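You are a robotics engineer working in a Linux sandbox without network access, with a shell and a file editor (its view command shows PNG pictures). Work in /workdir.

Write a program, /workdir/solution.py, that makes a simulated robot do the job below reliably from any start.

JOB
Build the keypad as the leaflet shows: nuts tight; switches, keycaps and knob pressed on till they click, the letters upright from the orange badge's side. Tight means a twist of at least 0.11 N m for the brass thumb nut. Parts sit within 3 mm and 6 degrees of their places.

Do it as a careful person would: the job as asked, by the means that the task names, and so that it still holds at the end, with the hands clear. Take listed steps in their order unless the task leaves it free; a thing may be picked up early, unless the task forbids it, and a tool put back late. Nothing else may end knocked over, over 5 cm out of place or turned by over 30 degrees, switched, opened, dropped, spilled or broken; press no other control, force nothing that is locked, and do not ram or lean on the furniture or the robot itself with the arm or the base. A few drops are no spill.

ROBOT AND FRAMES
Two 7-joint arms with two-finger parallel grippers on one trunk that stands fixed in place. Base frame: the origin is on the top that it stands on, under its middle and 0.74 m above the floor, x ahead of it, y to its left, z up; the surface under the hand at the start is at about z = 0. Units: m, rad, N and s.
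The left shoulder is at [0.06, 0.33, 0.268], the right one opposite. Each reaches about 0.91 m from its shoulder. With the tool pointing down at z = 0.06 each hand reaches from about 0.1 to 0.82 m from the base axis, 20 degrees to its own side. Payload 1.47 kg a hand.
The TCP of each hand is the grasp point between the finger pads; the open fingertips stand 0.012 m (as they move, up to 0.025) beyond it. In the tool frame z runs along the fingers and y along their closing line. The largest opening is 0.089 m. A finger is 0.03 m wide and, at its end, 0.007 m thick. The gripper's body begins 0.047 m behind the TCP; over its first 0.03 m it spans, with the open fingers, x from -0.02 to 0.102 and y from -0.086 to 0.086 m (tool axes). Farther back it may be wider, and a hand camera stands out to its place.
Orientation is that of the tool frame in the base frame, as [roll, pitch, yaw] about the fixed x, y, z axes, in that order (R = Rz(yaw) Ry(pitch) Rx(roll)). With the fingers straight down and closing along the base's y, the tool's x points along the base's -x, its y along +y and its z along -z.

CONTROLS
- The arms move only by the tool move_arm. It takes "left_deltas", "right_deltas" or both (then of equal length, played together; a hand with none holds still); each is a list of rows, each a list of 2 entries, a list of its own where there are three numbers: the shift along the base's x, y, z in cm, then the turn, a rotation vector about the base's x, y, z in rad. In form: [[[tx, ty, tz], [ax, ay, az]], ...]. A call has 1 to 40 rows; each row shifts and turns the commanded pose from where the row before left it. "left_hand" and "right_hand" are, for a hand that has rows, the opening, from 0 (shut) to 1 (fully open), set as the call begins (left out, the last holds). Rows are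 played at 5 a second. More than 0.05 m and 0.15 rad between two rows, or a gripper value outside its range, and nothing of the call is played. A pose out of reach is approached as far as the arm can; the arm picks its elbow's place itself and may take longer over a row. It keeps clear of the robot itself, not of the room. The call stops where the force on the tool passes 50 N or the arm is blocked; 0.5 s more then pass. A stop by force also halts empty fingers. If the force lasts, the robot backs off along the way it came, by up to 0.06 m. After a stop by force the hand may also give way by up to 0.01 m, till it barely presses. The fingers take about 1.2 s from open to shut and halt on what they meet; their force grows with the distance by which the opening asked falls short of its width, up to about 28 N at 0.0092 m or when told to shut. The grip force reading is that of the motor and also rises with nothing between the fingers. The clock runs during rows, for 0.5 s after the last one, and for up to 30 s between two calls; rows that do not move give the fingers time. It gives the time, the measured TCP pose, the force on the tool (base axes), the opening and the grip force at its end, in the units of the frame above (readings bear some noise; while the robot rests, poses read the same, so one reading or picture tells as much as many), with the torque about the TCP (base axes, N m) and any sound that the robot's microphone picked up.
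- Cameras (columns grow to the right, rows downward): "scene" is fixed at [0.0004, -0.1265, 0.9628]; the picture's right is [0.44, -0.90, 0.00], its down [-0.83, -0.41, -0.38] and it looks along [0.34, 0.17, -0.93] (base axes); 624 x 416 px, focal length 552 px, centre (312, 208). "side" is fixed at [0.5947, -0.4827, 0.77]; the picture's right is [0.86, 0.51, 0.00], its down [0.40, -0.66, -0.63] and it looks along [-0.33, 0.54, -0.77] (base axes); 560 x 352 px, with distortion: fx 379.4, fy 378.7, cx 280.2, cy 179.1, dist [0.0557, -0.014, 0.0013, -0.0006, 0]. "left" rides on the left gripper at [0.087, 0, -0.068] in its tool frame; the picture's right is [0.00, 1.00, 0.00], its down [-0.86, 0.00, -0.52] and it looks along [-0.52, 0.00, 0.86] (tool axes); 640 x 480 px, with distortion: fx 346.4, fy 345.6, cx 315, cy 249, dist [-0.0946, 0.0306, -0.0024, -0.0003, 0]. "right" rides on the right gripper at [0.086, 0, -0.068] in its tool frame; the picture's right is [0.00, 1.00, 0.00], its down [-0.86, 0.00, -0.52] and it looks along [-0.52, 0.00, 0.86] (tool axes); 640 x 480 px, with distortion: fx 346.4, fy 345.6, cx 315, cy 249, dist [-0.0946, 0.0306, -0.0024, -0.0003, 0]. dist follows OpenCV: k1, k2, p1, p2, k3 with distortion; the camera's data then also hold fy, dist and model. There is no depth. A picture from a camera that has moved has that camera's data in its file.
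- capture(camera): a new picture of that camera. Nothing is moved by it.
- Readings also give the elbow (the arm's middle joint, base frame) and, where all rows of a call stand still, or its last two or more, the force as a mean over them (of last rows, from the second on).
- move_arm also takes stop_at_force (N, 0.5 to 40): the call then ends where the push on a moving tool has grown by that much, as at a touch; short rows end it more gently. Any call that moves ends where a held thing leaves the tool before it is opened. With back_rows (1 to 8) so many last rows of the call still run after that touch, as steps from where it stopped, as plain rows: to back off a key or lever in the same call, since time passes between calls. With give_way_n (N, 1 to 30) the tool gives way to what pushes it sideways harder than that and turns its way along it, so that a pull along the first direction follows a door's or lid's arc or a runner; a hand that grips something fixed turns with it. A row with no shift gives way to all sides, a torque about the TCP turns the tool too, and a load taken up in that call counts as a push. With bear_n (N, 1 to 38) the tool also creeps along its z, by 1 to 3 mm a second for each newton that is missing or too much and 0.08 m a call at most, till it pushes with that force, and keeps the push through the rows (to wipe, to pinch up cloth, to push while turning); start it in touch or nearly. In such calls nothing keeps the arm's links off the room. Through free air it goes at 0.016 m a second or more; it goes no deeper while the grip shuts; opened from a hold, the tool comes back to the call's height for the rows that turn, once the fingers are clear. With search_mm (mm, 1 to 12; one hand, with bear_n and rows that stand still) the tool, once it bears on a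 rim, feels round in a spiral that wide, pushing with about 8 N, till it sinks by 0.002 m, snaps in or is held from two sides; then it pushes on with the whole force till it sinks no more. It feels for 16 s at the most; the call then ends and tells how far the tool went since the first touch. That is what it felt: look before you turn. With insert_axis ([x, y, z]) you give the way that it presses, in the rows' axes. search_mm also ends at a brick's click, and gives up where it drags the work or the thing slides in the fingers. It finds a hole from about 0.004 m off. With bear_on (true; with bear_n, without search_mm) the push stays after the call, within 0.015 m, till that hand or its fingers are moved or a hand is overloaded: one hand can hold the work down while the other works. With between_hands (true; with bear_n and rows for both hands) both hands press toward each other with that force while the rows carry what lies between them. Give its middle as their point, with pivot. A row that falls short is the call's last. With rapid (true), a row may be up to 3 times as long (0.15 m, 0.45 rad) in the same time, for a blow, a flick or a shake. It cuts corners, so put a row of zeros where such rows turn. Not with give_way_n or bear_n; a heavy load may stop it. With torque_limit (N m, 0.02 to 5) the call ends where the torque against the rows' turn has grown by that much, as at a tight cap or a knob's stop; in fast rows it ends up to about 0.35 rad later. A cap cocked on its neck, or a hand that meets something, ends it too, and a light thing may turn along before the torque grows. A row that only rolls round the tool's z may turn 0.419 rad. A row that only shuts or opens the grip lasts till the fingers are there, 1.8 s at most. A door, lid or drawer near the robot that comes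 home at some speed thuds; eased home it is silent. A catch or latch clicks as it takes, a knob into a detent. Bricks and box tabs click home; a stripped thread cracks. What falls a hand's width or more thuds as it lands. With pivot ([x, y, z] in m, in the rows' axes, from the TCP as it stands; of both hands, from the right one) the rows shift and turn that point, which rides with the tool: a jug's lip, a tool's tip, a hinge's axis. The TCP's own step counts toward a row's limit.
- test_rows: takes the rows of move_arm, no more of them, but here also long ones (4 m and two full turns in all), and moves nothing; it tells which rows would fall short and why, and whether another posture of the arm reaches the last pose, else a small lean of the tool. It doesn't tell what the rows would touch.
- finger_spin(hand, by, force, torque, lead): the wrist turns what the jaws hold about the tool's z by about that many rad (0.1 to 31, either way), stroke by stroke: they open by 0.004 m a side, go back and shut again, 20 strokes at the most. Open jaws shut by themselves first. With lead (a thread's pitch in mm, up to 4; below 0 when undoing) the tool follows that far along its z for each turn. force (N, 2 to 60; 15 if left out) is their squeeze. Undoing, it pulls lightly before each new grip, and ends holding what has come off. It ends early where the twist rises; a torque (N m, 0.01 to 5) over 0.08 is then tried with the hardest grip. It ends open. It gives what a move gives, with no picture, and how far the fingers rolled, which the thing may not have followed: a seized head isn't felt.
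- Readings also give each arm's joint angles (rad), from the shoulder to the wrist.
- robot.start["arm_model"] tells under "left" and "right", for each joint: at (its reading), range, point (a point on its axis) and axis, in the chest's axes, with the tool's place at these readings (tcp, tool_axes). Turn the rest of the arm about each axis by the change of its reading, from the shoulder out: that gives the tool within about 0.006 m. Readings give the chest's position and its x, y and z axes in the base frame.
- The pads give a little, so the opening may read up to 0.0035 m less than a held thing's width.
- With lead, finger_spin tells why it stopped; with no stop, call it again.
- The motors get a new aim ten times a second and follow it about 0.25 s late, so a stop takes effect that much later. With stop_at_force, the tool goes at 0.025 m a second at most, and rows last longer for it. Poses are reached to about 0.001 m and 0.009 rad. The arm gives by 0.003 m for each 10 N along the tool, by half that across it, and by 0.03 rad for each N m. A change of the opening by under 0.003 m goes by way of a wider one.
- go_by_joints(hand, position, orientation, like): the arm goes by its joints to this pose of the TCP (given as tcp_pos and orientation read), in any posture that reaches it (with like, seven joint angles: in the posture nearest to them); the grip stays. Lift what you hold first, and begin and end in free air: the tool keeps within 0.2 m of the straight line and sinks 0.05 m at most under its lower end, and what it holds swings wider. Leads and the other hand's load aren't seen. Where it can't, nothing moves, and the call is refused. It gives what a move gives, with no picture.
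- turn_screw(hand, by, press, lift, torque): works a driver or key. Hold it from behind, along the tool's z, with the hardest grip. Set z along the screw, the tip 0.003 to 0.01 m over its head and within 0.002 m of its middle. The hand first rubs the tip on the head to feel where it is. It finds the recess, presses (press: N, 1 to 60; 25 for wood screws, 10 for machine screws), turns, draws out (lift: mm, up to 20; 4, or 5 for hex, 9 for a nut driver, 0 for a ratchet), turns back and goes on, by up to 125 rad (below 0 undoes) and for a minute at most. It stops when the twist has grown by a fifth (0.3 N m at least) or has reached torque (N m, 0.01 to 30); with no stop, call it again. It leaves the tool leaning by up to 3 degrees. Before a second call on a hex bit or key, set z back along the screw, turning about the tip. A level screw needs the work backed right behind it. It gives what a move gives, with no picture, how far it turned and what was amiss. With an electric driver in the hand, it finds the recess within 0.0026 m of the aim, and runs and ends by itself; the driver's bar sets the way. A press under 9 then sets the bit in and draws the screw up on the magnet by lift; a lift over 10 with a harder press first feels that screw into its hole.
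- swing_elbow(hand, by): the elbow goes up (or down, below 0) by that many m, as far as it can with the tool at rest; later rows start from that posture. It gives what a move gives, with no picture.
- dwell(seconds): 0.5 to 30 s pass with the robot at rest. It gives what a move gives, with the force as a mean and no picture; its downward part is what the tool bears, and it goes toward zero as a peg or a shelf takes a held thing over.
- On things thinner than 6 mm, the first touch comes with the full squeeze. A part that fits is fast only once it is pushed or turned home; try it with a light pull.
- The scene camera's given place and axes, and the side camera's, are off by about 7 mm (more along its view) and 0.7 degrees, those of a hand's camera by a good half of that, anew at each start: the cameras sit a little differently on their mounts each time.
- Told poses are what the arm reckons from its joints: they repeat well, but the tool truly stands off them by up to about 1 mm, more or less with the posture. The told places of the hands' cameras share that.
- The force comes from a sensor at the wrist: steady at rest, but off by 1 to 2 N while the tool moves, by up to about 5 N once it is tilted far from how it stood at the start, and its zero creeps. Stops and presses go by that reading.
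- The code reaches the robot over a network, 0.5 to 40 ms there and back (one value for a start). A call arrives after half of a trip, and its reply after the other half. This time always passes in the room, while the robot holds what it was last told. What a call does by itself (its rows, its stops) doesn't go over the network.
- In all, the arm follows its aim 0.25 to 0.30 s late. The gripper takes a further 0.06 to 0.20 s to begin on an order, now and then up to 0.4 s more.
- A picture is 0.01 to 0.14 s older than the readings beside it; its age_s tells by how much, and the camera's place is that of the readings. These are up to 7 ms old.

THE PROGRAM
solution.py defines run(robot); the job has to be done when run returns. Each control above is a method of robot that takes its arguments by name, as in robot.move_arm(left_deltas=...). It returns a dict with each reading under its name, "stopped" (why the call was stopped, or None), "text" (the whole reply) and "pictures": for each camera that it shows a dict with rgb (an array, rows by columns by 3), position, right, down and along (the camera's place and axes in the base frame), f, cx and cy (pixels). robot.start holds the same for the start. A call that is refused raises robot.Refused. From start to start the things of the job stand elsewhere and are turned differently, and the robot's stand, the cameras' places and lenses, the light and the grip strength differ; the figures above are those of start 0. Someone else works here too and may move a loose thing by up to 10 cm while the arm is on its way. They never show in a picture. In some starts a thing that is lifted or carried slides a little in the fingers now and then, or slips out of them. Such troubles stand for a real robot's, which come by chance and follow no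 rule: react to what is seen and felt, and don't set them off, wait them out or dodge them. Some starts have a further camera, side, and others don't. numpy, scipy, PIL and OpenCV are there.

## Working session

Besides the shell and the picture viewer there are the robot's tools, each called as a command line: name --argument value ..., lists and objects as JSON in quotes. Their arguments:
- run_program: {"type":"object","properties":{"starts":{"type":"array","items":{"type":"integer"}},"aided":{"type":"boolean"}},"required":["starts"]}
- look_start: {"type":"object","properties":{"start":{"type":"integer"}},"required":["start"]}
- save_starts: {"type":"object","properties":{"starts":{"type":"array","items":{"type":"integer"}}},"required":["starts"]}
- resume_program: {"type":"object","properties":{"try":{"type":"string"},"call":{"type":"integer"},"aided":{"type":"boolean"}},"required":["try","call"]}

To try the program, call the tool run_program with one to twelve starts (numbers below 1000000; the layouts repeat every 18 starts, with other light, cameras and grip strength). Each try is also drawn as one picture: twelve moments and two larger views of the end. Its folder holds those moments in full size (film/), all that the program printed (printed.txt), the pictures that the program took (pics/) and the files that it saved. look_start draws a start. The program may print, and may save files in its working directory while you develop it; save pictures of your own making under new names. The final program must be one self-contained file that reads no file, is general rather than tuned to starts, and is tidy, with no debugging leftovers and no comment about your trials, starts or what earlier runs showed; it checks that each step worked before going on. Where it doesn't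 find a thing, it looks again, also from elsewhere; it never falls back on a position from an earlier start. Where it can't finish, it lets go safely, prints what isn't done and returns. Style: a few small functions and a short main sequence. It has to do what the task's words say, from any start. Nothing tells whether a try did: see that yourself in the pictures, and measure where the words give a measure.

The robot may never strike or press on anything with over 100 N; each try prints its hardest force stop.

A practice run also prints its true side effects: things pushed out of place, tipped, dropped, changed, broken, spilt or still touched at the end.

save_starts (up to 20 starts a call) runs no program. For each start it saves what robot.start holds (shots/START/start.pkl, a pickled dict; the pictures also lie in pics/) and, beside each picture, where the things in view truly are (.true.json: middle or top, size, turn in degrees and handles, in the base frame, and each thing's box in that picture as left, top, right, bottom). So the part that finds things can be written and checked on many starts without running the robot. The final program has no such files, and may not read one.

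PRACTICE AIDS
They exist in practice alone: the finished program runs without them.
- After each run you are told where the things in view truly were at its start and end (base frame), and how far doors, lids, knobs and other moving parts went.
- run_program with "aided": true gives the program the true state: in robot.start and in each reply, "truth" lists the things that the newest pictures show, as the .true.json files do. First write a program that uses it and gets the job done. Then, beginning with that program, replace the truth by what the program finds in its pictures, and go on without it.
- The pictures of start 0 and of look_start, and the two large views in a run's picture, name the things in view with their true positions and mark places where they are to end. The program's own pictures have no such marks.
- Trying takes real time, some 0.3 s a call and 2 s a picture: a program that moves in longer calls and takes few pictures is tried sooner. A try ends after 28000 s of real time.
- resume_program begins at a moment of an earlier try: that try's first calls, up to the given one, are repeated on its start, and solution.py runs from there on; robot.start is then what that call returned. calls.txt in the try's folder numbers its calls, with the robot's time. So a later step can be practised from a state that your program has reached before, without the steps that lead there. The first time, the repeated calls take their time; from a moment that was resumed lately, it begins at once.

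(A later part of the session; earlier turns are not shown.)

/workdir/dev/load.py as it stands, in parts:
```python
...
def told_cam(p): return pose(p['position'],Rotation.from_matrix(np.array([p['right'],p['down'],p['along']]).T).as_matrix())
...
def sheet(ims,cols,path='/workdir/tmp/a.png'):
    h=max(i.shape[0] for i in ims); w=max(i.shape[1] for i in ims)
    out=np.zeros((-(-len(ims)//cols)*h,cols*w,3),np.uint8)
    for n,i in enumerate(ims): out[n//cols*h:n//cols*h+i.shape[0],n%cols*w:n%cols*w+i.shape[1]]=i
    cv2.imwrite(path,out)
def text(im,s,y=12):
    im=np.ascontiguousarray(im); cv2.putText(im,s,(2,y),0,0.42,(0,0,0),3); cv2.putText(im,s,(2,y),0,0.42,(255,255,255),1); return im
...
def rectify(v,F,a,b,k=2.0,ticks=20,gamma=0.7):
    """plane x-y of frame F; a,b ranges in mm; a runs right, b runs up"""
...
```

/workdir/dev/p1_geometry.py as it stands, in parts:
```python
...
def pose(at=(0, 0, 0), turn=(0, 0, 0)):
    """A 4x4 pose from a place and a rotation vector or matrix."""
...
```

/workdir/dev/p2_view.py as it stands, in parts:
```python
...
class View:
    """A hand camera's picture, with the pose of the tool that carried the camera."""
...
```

View /workdir/tmp/a.png

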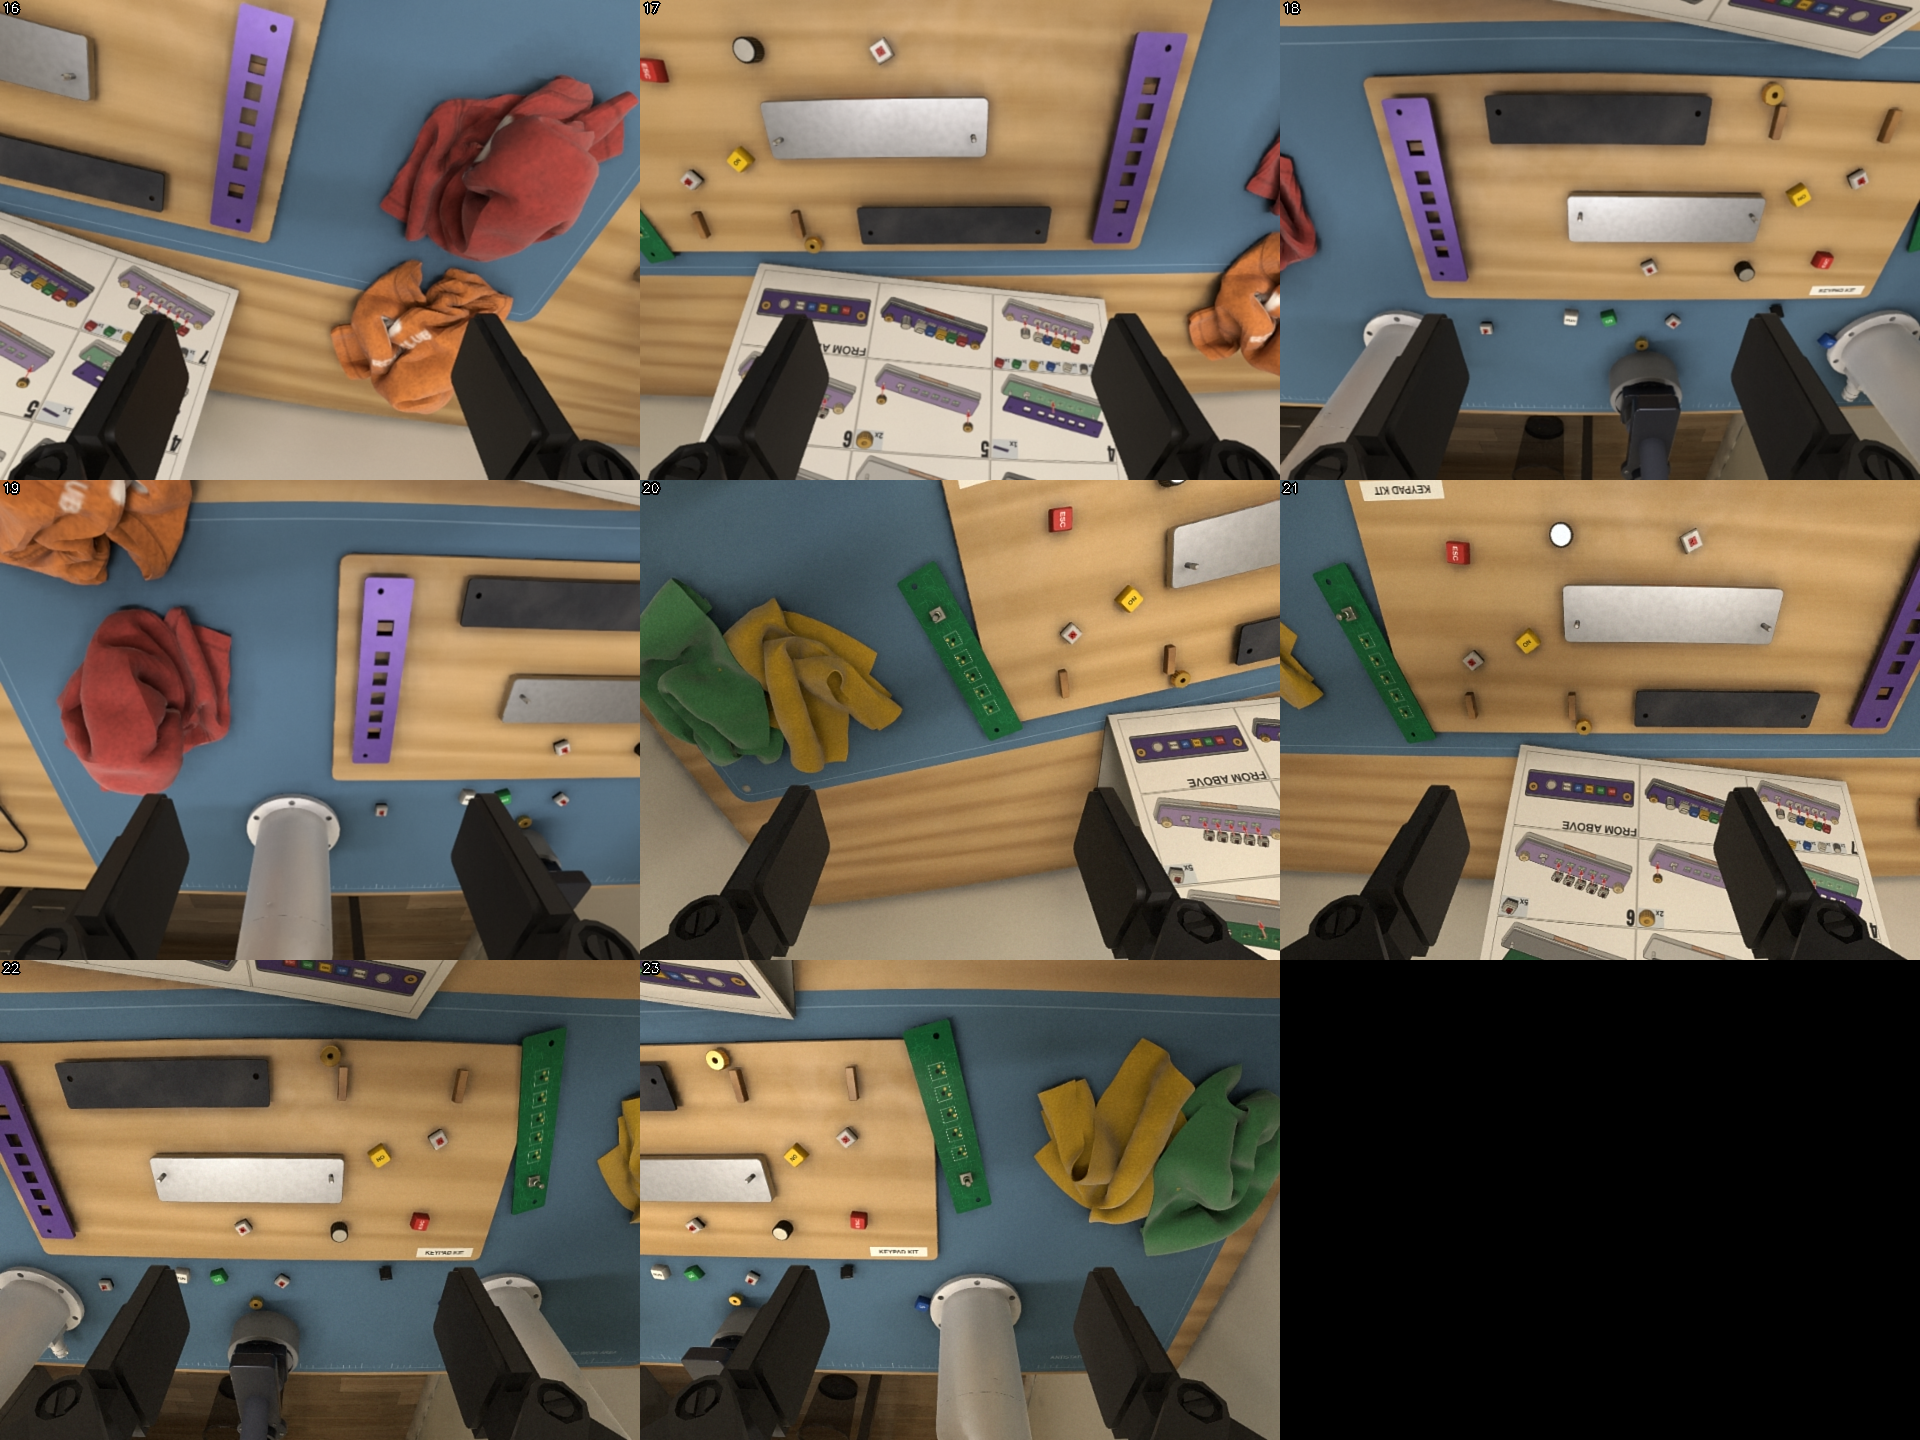

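```bash
cd /workdir; cat > dev/t.py <<'E'
exec(open('/workdir/dev/load.py').read())
ims=[]
for s in range(18):
    st=pickle.load(open(f'/workdir/shots/{s}/start.pkl','rb'))
    p=st['pictures']['scene']
    v=View(p,np.eye(4),told_cam(p),0.08)
    F=pose([0,0,0],np.array([[0,1,0],[-1,0,0],[0,0,1.]]))
    im=rectify(v,F,(-680,680),(-50,720),k=0.46,ticks=0,gamma=0.8)
    ims.append(text(im,f"{s} {list(st['pictures'])} L{np.array(st['left_tcp_pos']).round(2)} R{np.array(st['right_tcp_pos']).round(2)}"))
sheet(ims[:9],3); sheet(ims[9:],3,'/workdir/tmp/b.png')
import json
print(sorted(set(t['name'] for s in range(18) for f in glob.glob(f'/workdir/shots/{s}/**/*.true.json',recursive=True) for t in (lambda j: j if isinstance(j,list) else j.get('things',j))(json.load(open(f))))))
E
python3 dev/t.py
```

```text
['blue keycap', 'brass thumb nut', 'foam strip', 'green keycap', 'key switch', 'keypad base', 'keypad circuit board', 'red keycap', 'switch plate', 'white keycap', 'yellow keycap']
```

View /workdir/tmp/a.png

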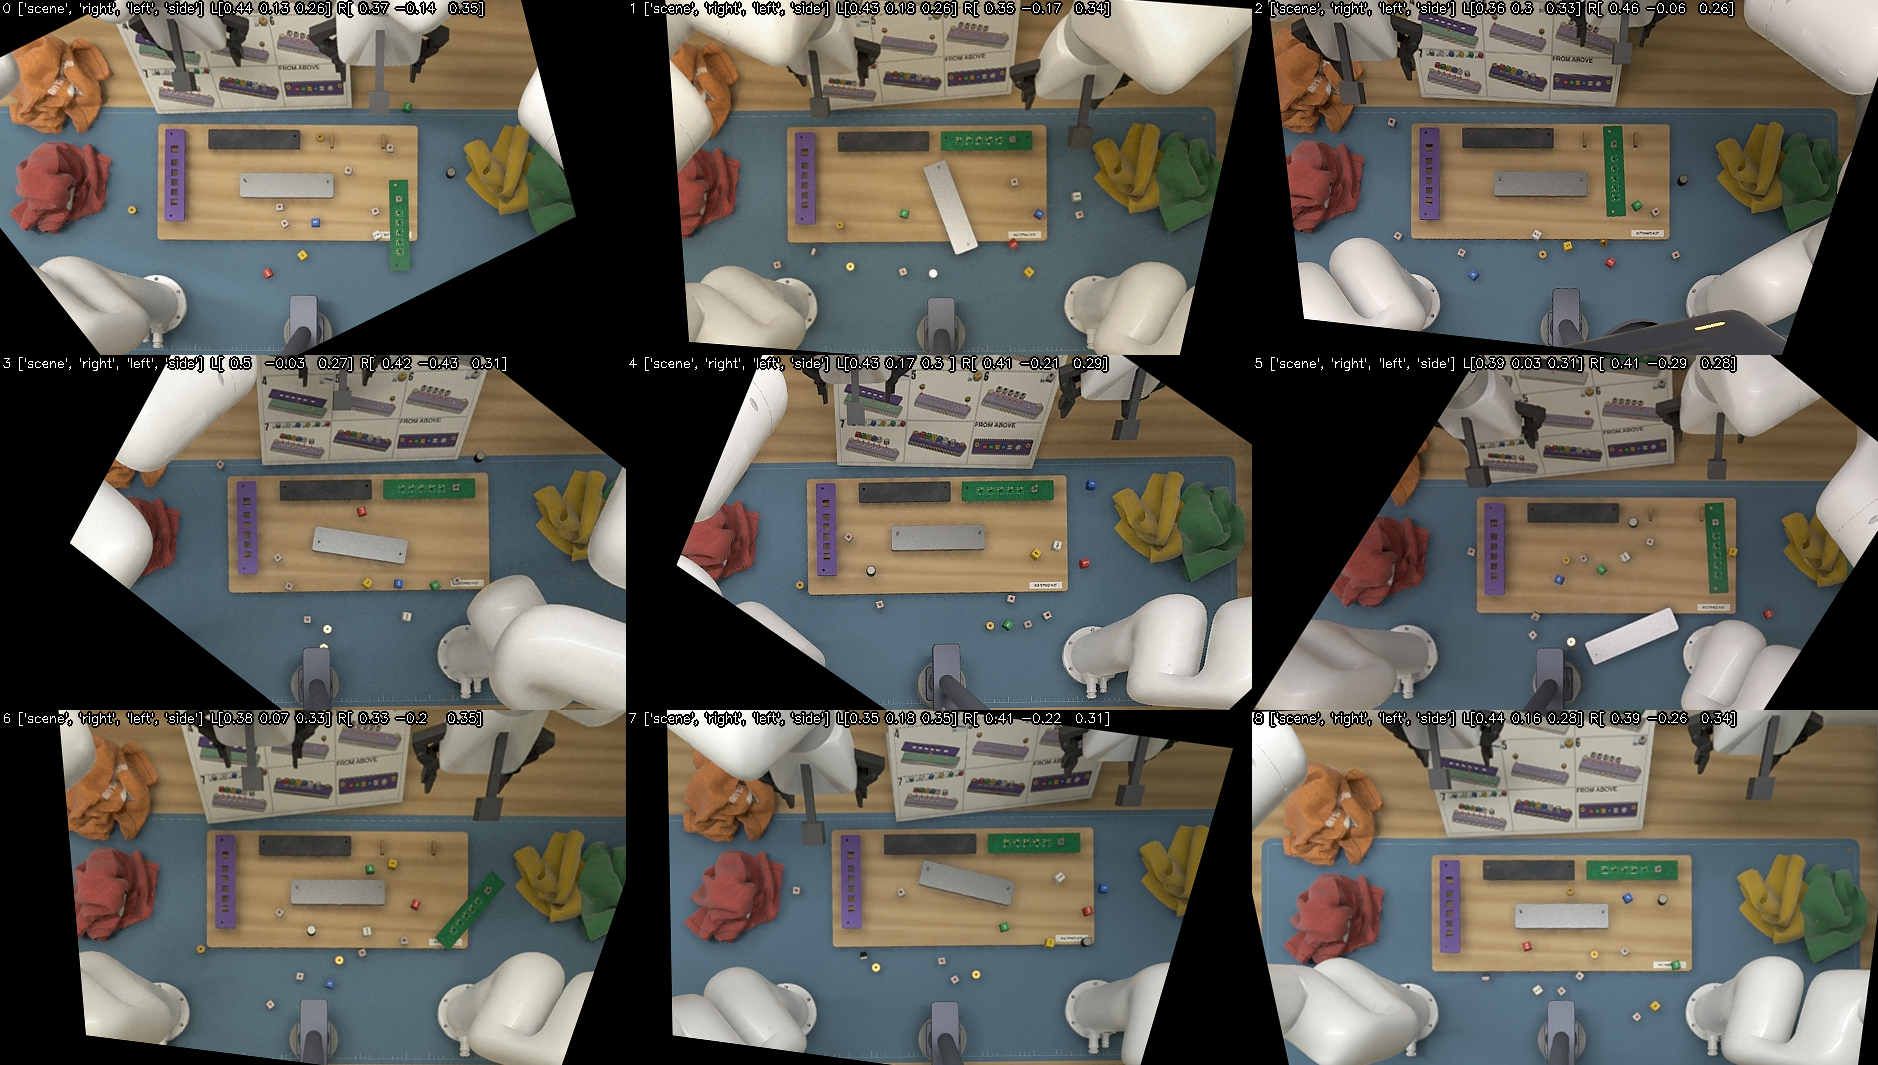

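View /workdir/tmp/b.png

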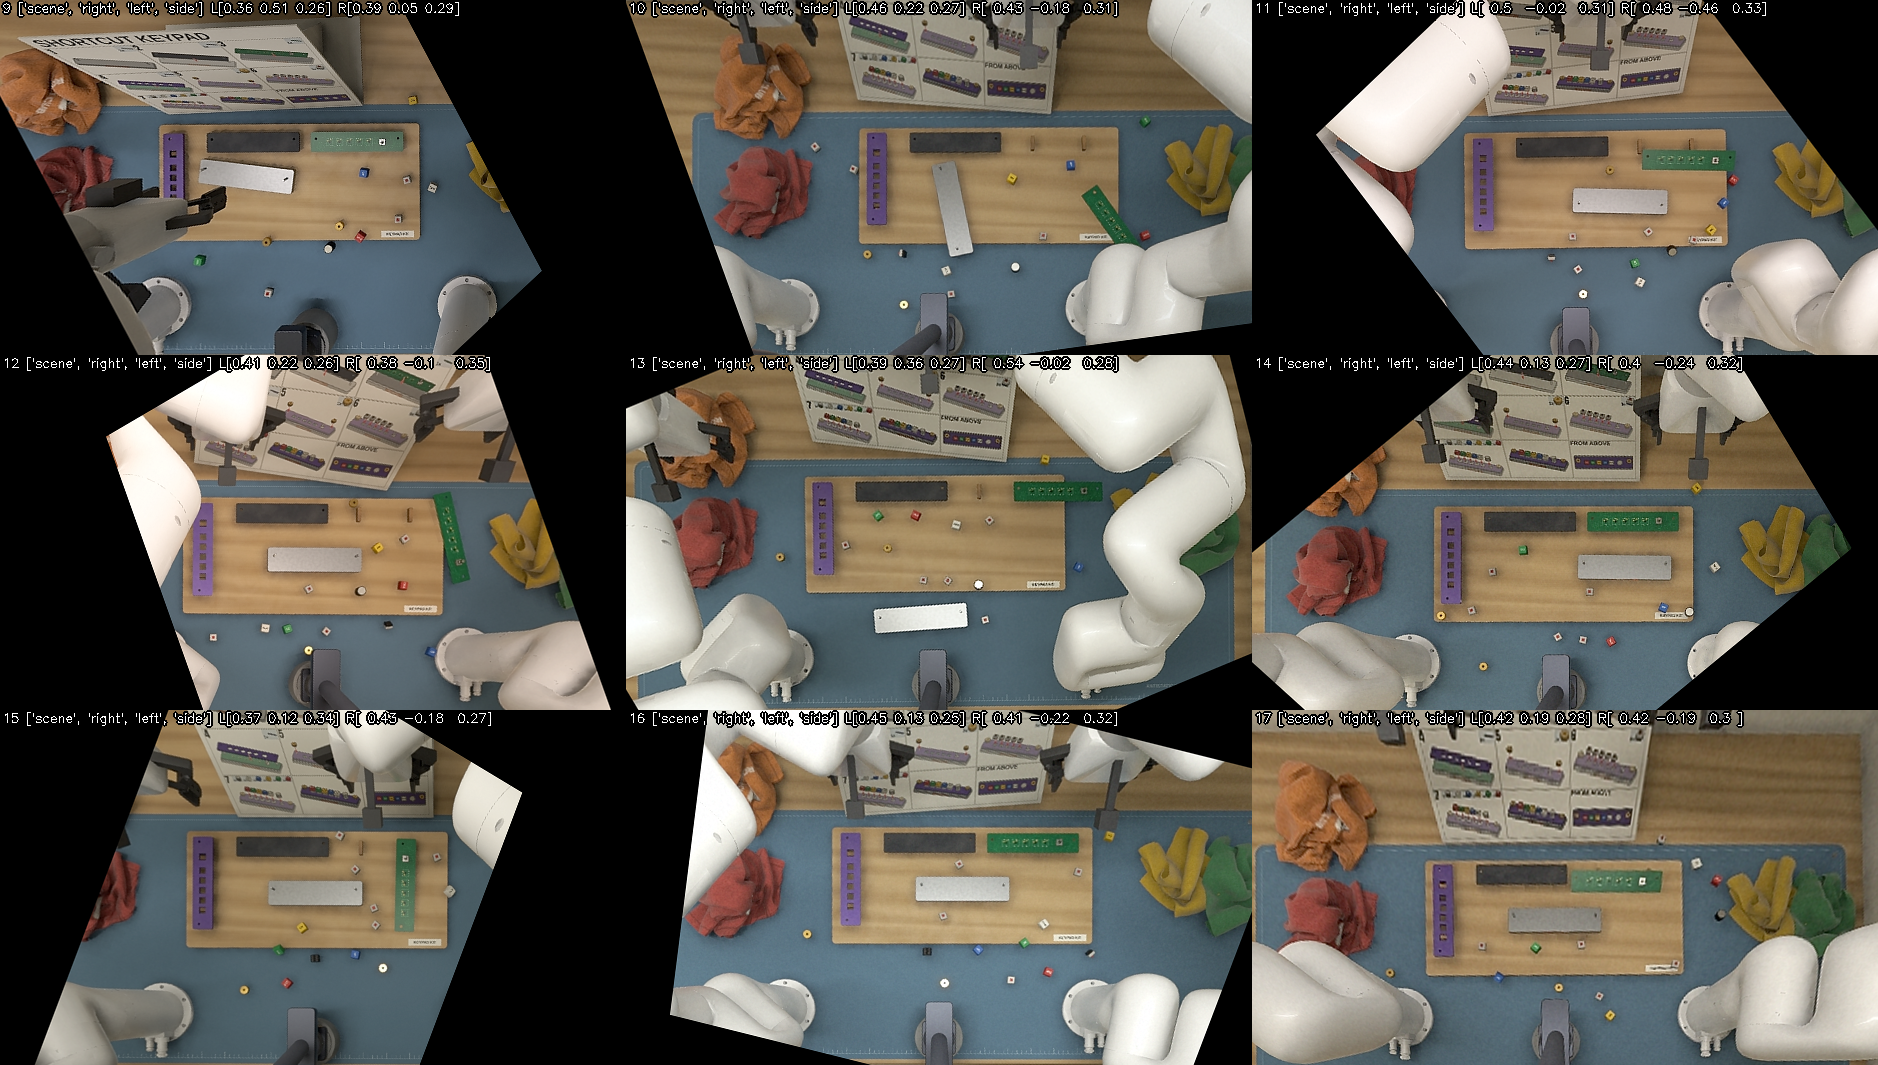

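```bash
cd /workdir
cat > dev/t.py <<'E'
exec(open('/workdir/dev/load.py').read())
for s in range(18):
    st=pickle.load(open(f'/workdir/shots/{s}/start.pkl','rb'))
    print(s,st['pictures']['scene']['position'],np.round(st['left_joint angles'],2),np.round(st['right_joint angles'],2))
print(st['arm_model']['left']); print(st['chest position'])
E
python3 dev/t.py
```

```text
0 [ 0.    -0.127  0.963] [ 0.7  -0.15 -0.22  2.11 -0.03  1.18 -2.64] [ 1.03 -0.43 -0.37  2.06 -0.15  1.48 -2.44]
1 [0.021 0.009 1.024] [ 0.68 -0.26 -0.25  2.21 -0.07  1.19 -2.68] [ 1.08 -0.57 -0.43  2.18 -0.23  1.49 -2.41]
2 [-0.107  0.062  1.004] [ 0.98 -0.8  -0.57  2.28 -0.4   1.57 -2.58] [ 0.51  0.01  0.08  1.94 -0.    1.19 -2.55]
3 [0.024 0.056 1.015] [ 0.51  0.32  0.21  1.53 -0.07  1.3  -2.42] [-1.06 -0.48  0.64  2.16  0.29  1.39  2.61]
4 [-0.081  0.156  1.025] [ 0.69 -0.25 -0.25  2.08 -0.06  1.31 -2.67] [ 1.38 -0.58 -0.83  2.2  -0.43  1.38 -2.42]
5 [ 0.067 -0.203  1.013] [ 0.57 -0.11  0.16  1.92  0.02  1.33 -2.42] [ 1.14 -0.66 -0.8   2.26 -0.47  1.39 -2.6 ]
6 [-0.069 -0.011  0.959] [ 0.7  -0.23 -0.03  1.99 -0.    1.38 -2.47] [ 1.08 -0.68 -0.43  2.2  -0.26  1.57 -2.41]
7 [0.011 0.072 0.978] [ 0.92 -0.57 -0.32  2.19 -0.17  1.5  -2.48] [ 1.37 -0.62 -0.81  2.17 -0.44  1.44 -2.42]
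8 [-0.043 -0.023  0.973] [ 0.69 -0.23 -0.24  2.14 -0.06  1.23 -2.66] [ 1.3  -0.75 -0.72  2.17 -0.47  1.58 -2.43]
9 [ 0.594 -0.411  0.86 ] [-1.07 -0.48  0.46  2.37  0.22  1.22  2.41] [ 0.77  0.07  0.09  1.78 -0.    1.3  -2.29]
10 [-0.113 -0.161  1.036] [ 1.35 -0.38 -0.93  2.12 -0.32  1.27 -2.6 ] [ 1.46 -0.48 -0.86  2.08 -0.36  1.4  -2.42]
11 [0.079 0.051 1.05 ] [ 0.53  0.3   0.18  1.44 -0.05  1.41 -2.44] [-1.04 -0.16  0.68  1.88  0.1   1.39  2.76]
12 [0.063 0.284 0.986] [ 0.65 -0.39 -0.29  2.33 -0.12  1.19 -2.72] [ 0.9  -0.3  -0.23  1.98 -0.07  1.45 -2.45]
13 [ 0.06  -0.087  1.058] [-0.82 -0.6   0.59  2.36  0.33  1.31  2.74] [ 0.14  0.36  0.55  1.46 -0.19  1.37 -2.45]
14 [ 0.023 -0.16   1.039] [ 0.7  -0.16 -0.22  2.09 -0.04  1.2  -2.64] [ 1.32 -0.7  -0.76  2.17 -0.46  1.52 -2.42]
15 [ 0.094 -0.281  0.937] [ 1.06 -0.38 -0.38  2.05 -0.14  1.44 -2.42] [ 1.44 -0.44 -0.89  2.18 -0.36  1.27 -2.44]
16 [0.068 0.01  1.048] [ 0.7  -0.13 -0.21  2.1  -0.03  1.16 -2.63] [ 1.36 -0.63 -0.79  2.15 -0.43  1.48 -2.42]
17 [-0.092 -0.008  0.782] [ 0.68 -0.3  -0.26  2.18 -0.08  1.25 -2.69] [ 1.44 -0.52 -0.85  2.12 -0.39  1.4  -2.42]
{'at': [0.67579, -0.30543, -0.26407, 2.18515, -0.0829, 1.2535, -2.69165], 'range': [[-3.05433, 3.05433], [-2.02458, 2.05949], [-3.05433, 3.05433], [-0.05236, 3.15905], [-3.05433, 3.05433], [-1.65806, 3.10669], [-3.05433, 3.05433]], 'point': [[0.06, 0.33, 0.0], [0.06, 0.33, 0.0], [-0.0087, 0.3851, 0.2795], [0.0376, 0.3656, 0.2947], [0.3551, 0.2195, 0.261], [0.3551, 0.2195, 0.261], [0.4235, 0.1866, 0.164]], 'axis': [[0.0, 0.0, -1.0], [0.6255, 0.7802, 0.0], [0.2345, -0.1881, -0.9537], [0.4096, 0.9089, -0.0785], [-0.8556, 0.4126, 0.3126], [0.4344, 0.9007, 0.0002], [0.0004, -0.0004, 1.0]], 'slides': [False, False, False, False, False, False, False], 'tcp': [0.4235, 0.1866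, 0.0142], 'tool_axes': [[-1.0, -0.0006, 0.0004], [-0.0006, 1.0, 0.0004], [-0.0004, 0.0004, -1.0]]}
[-0.0002, -0.0, 0.2682]
```

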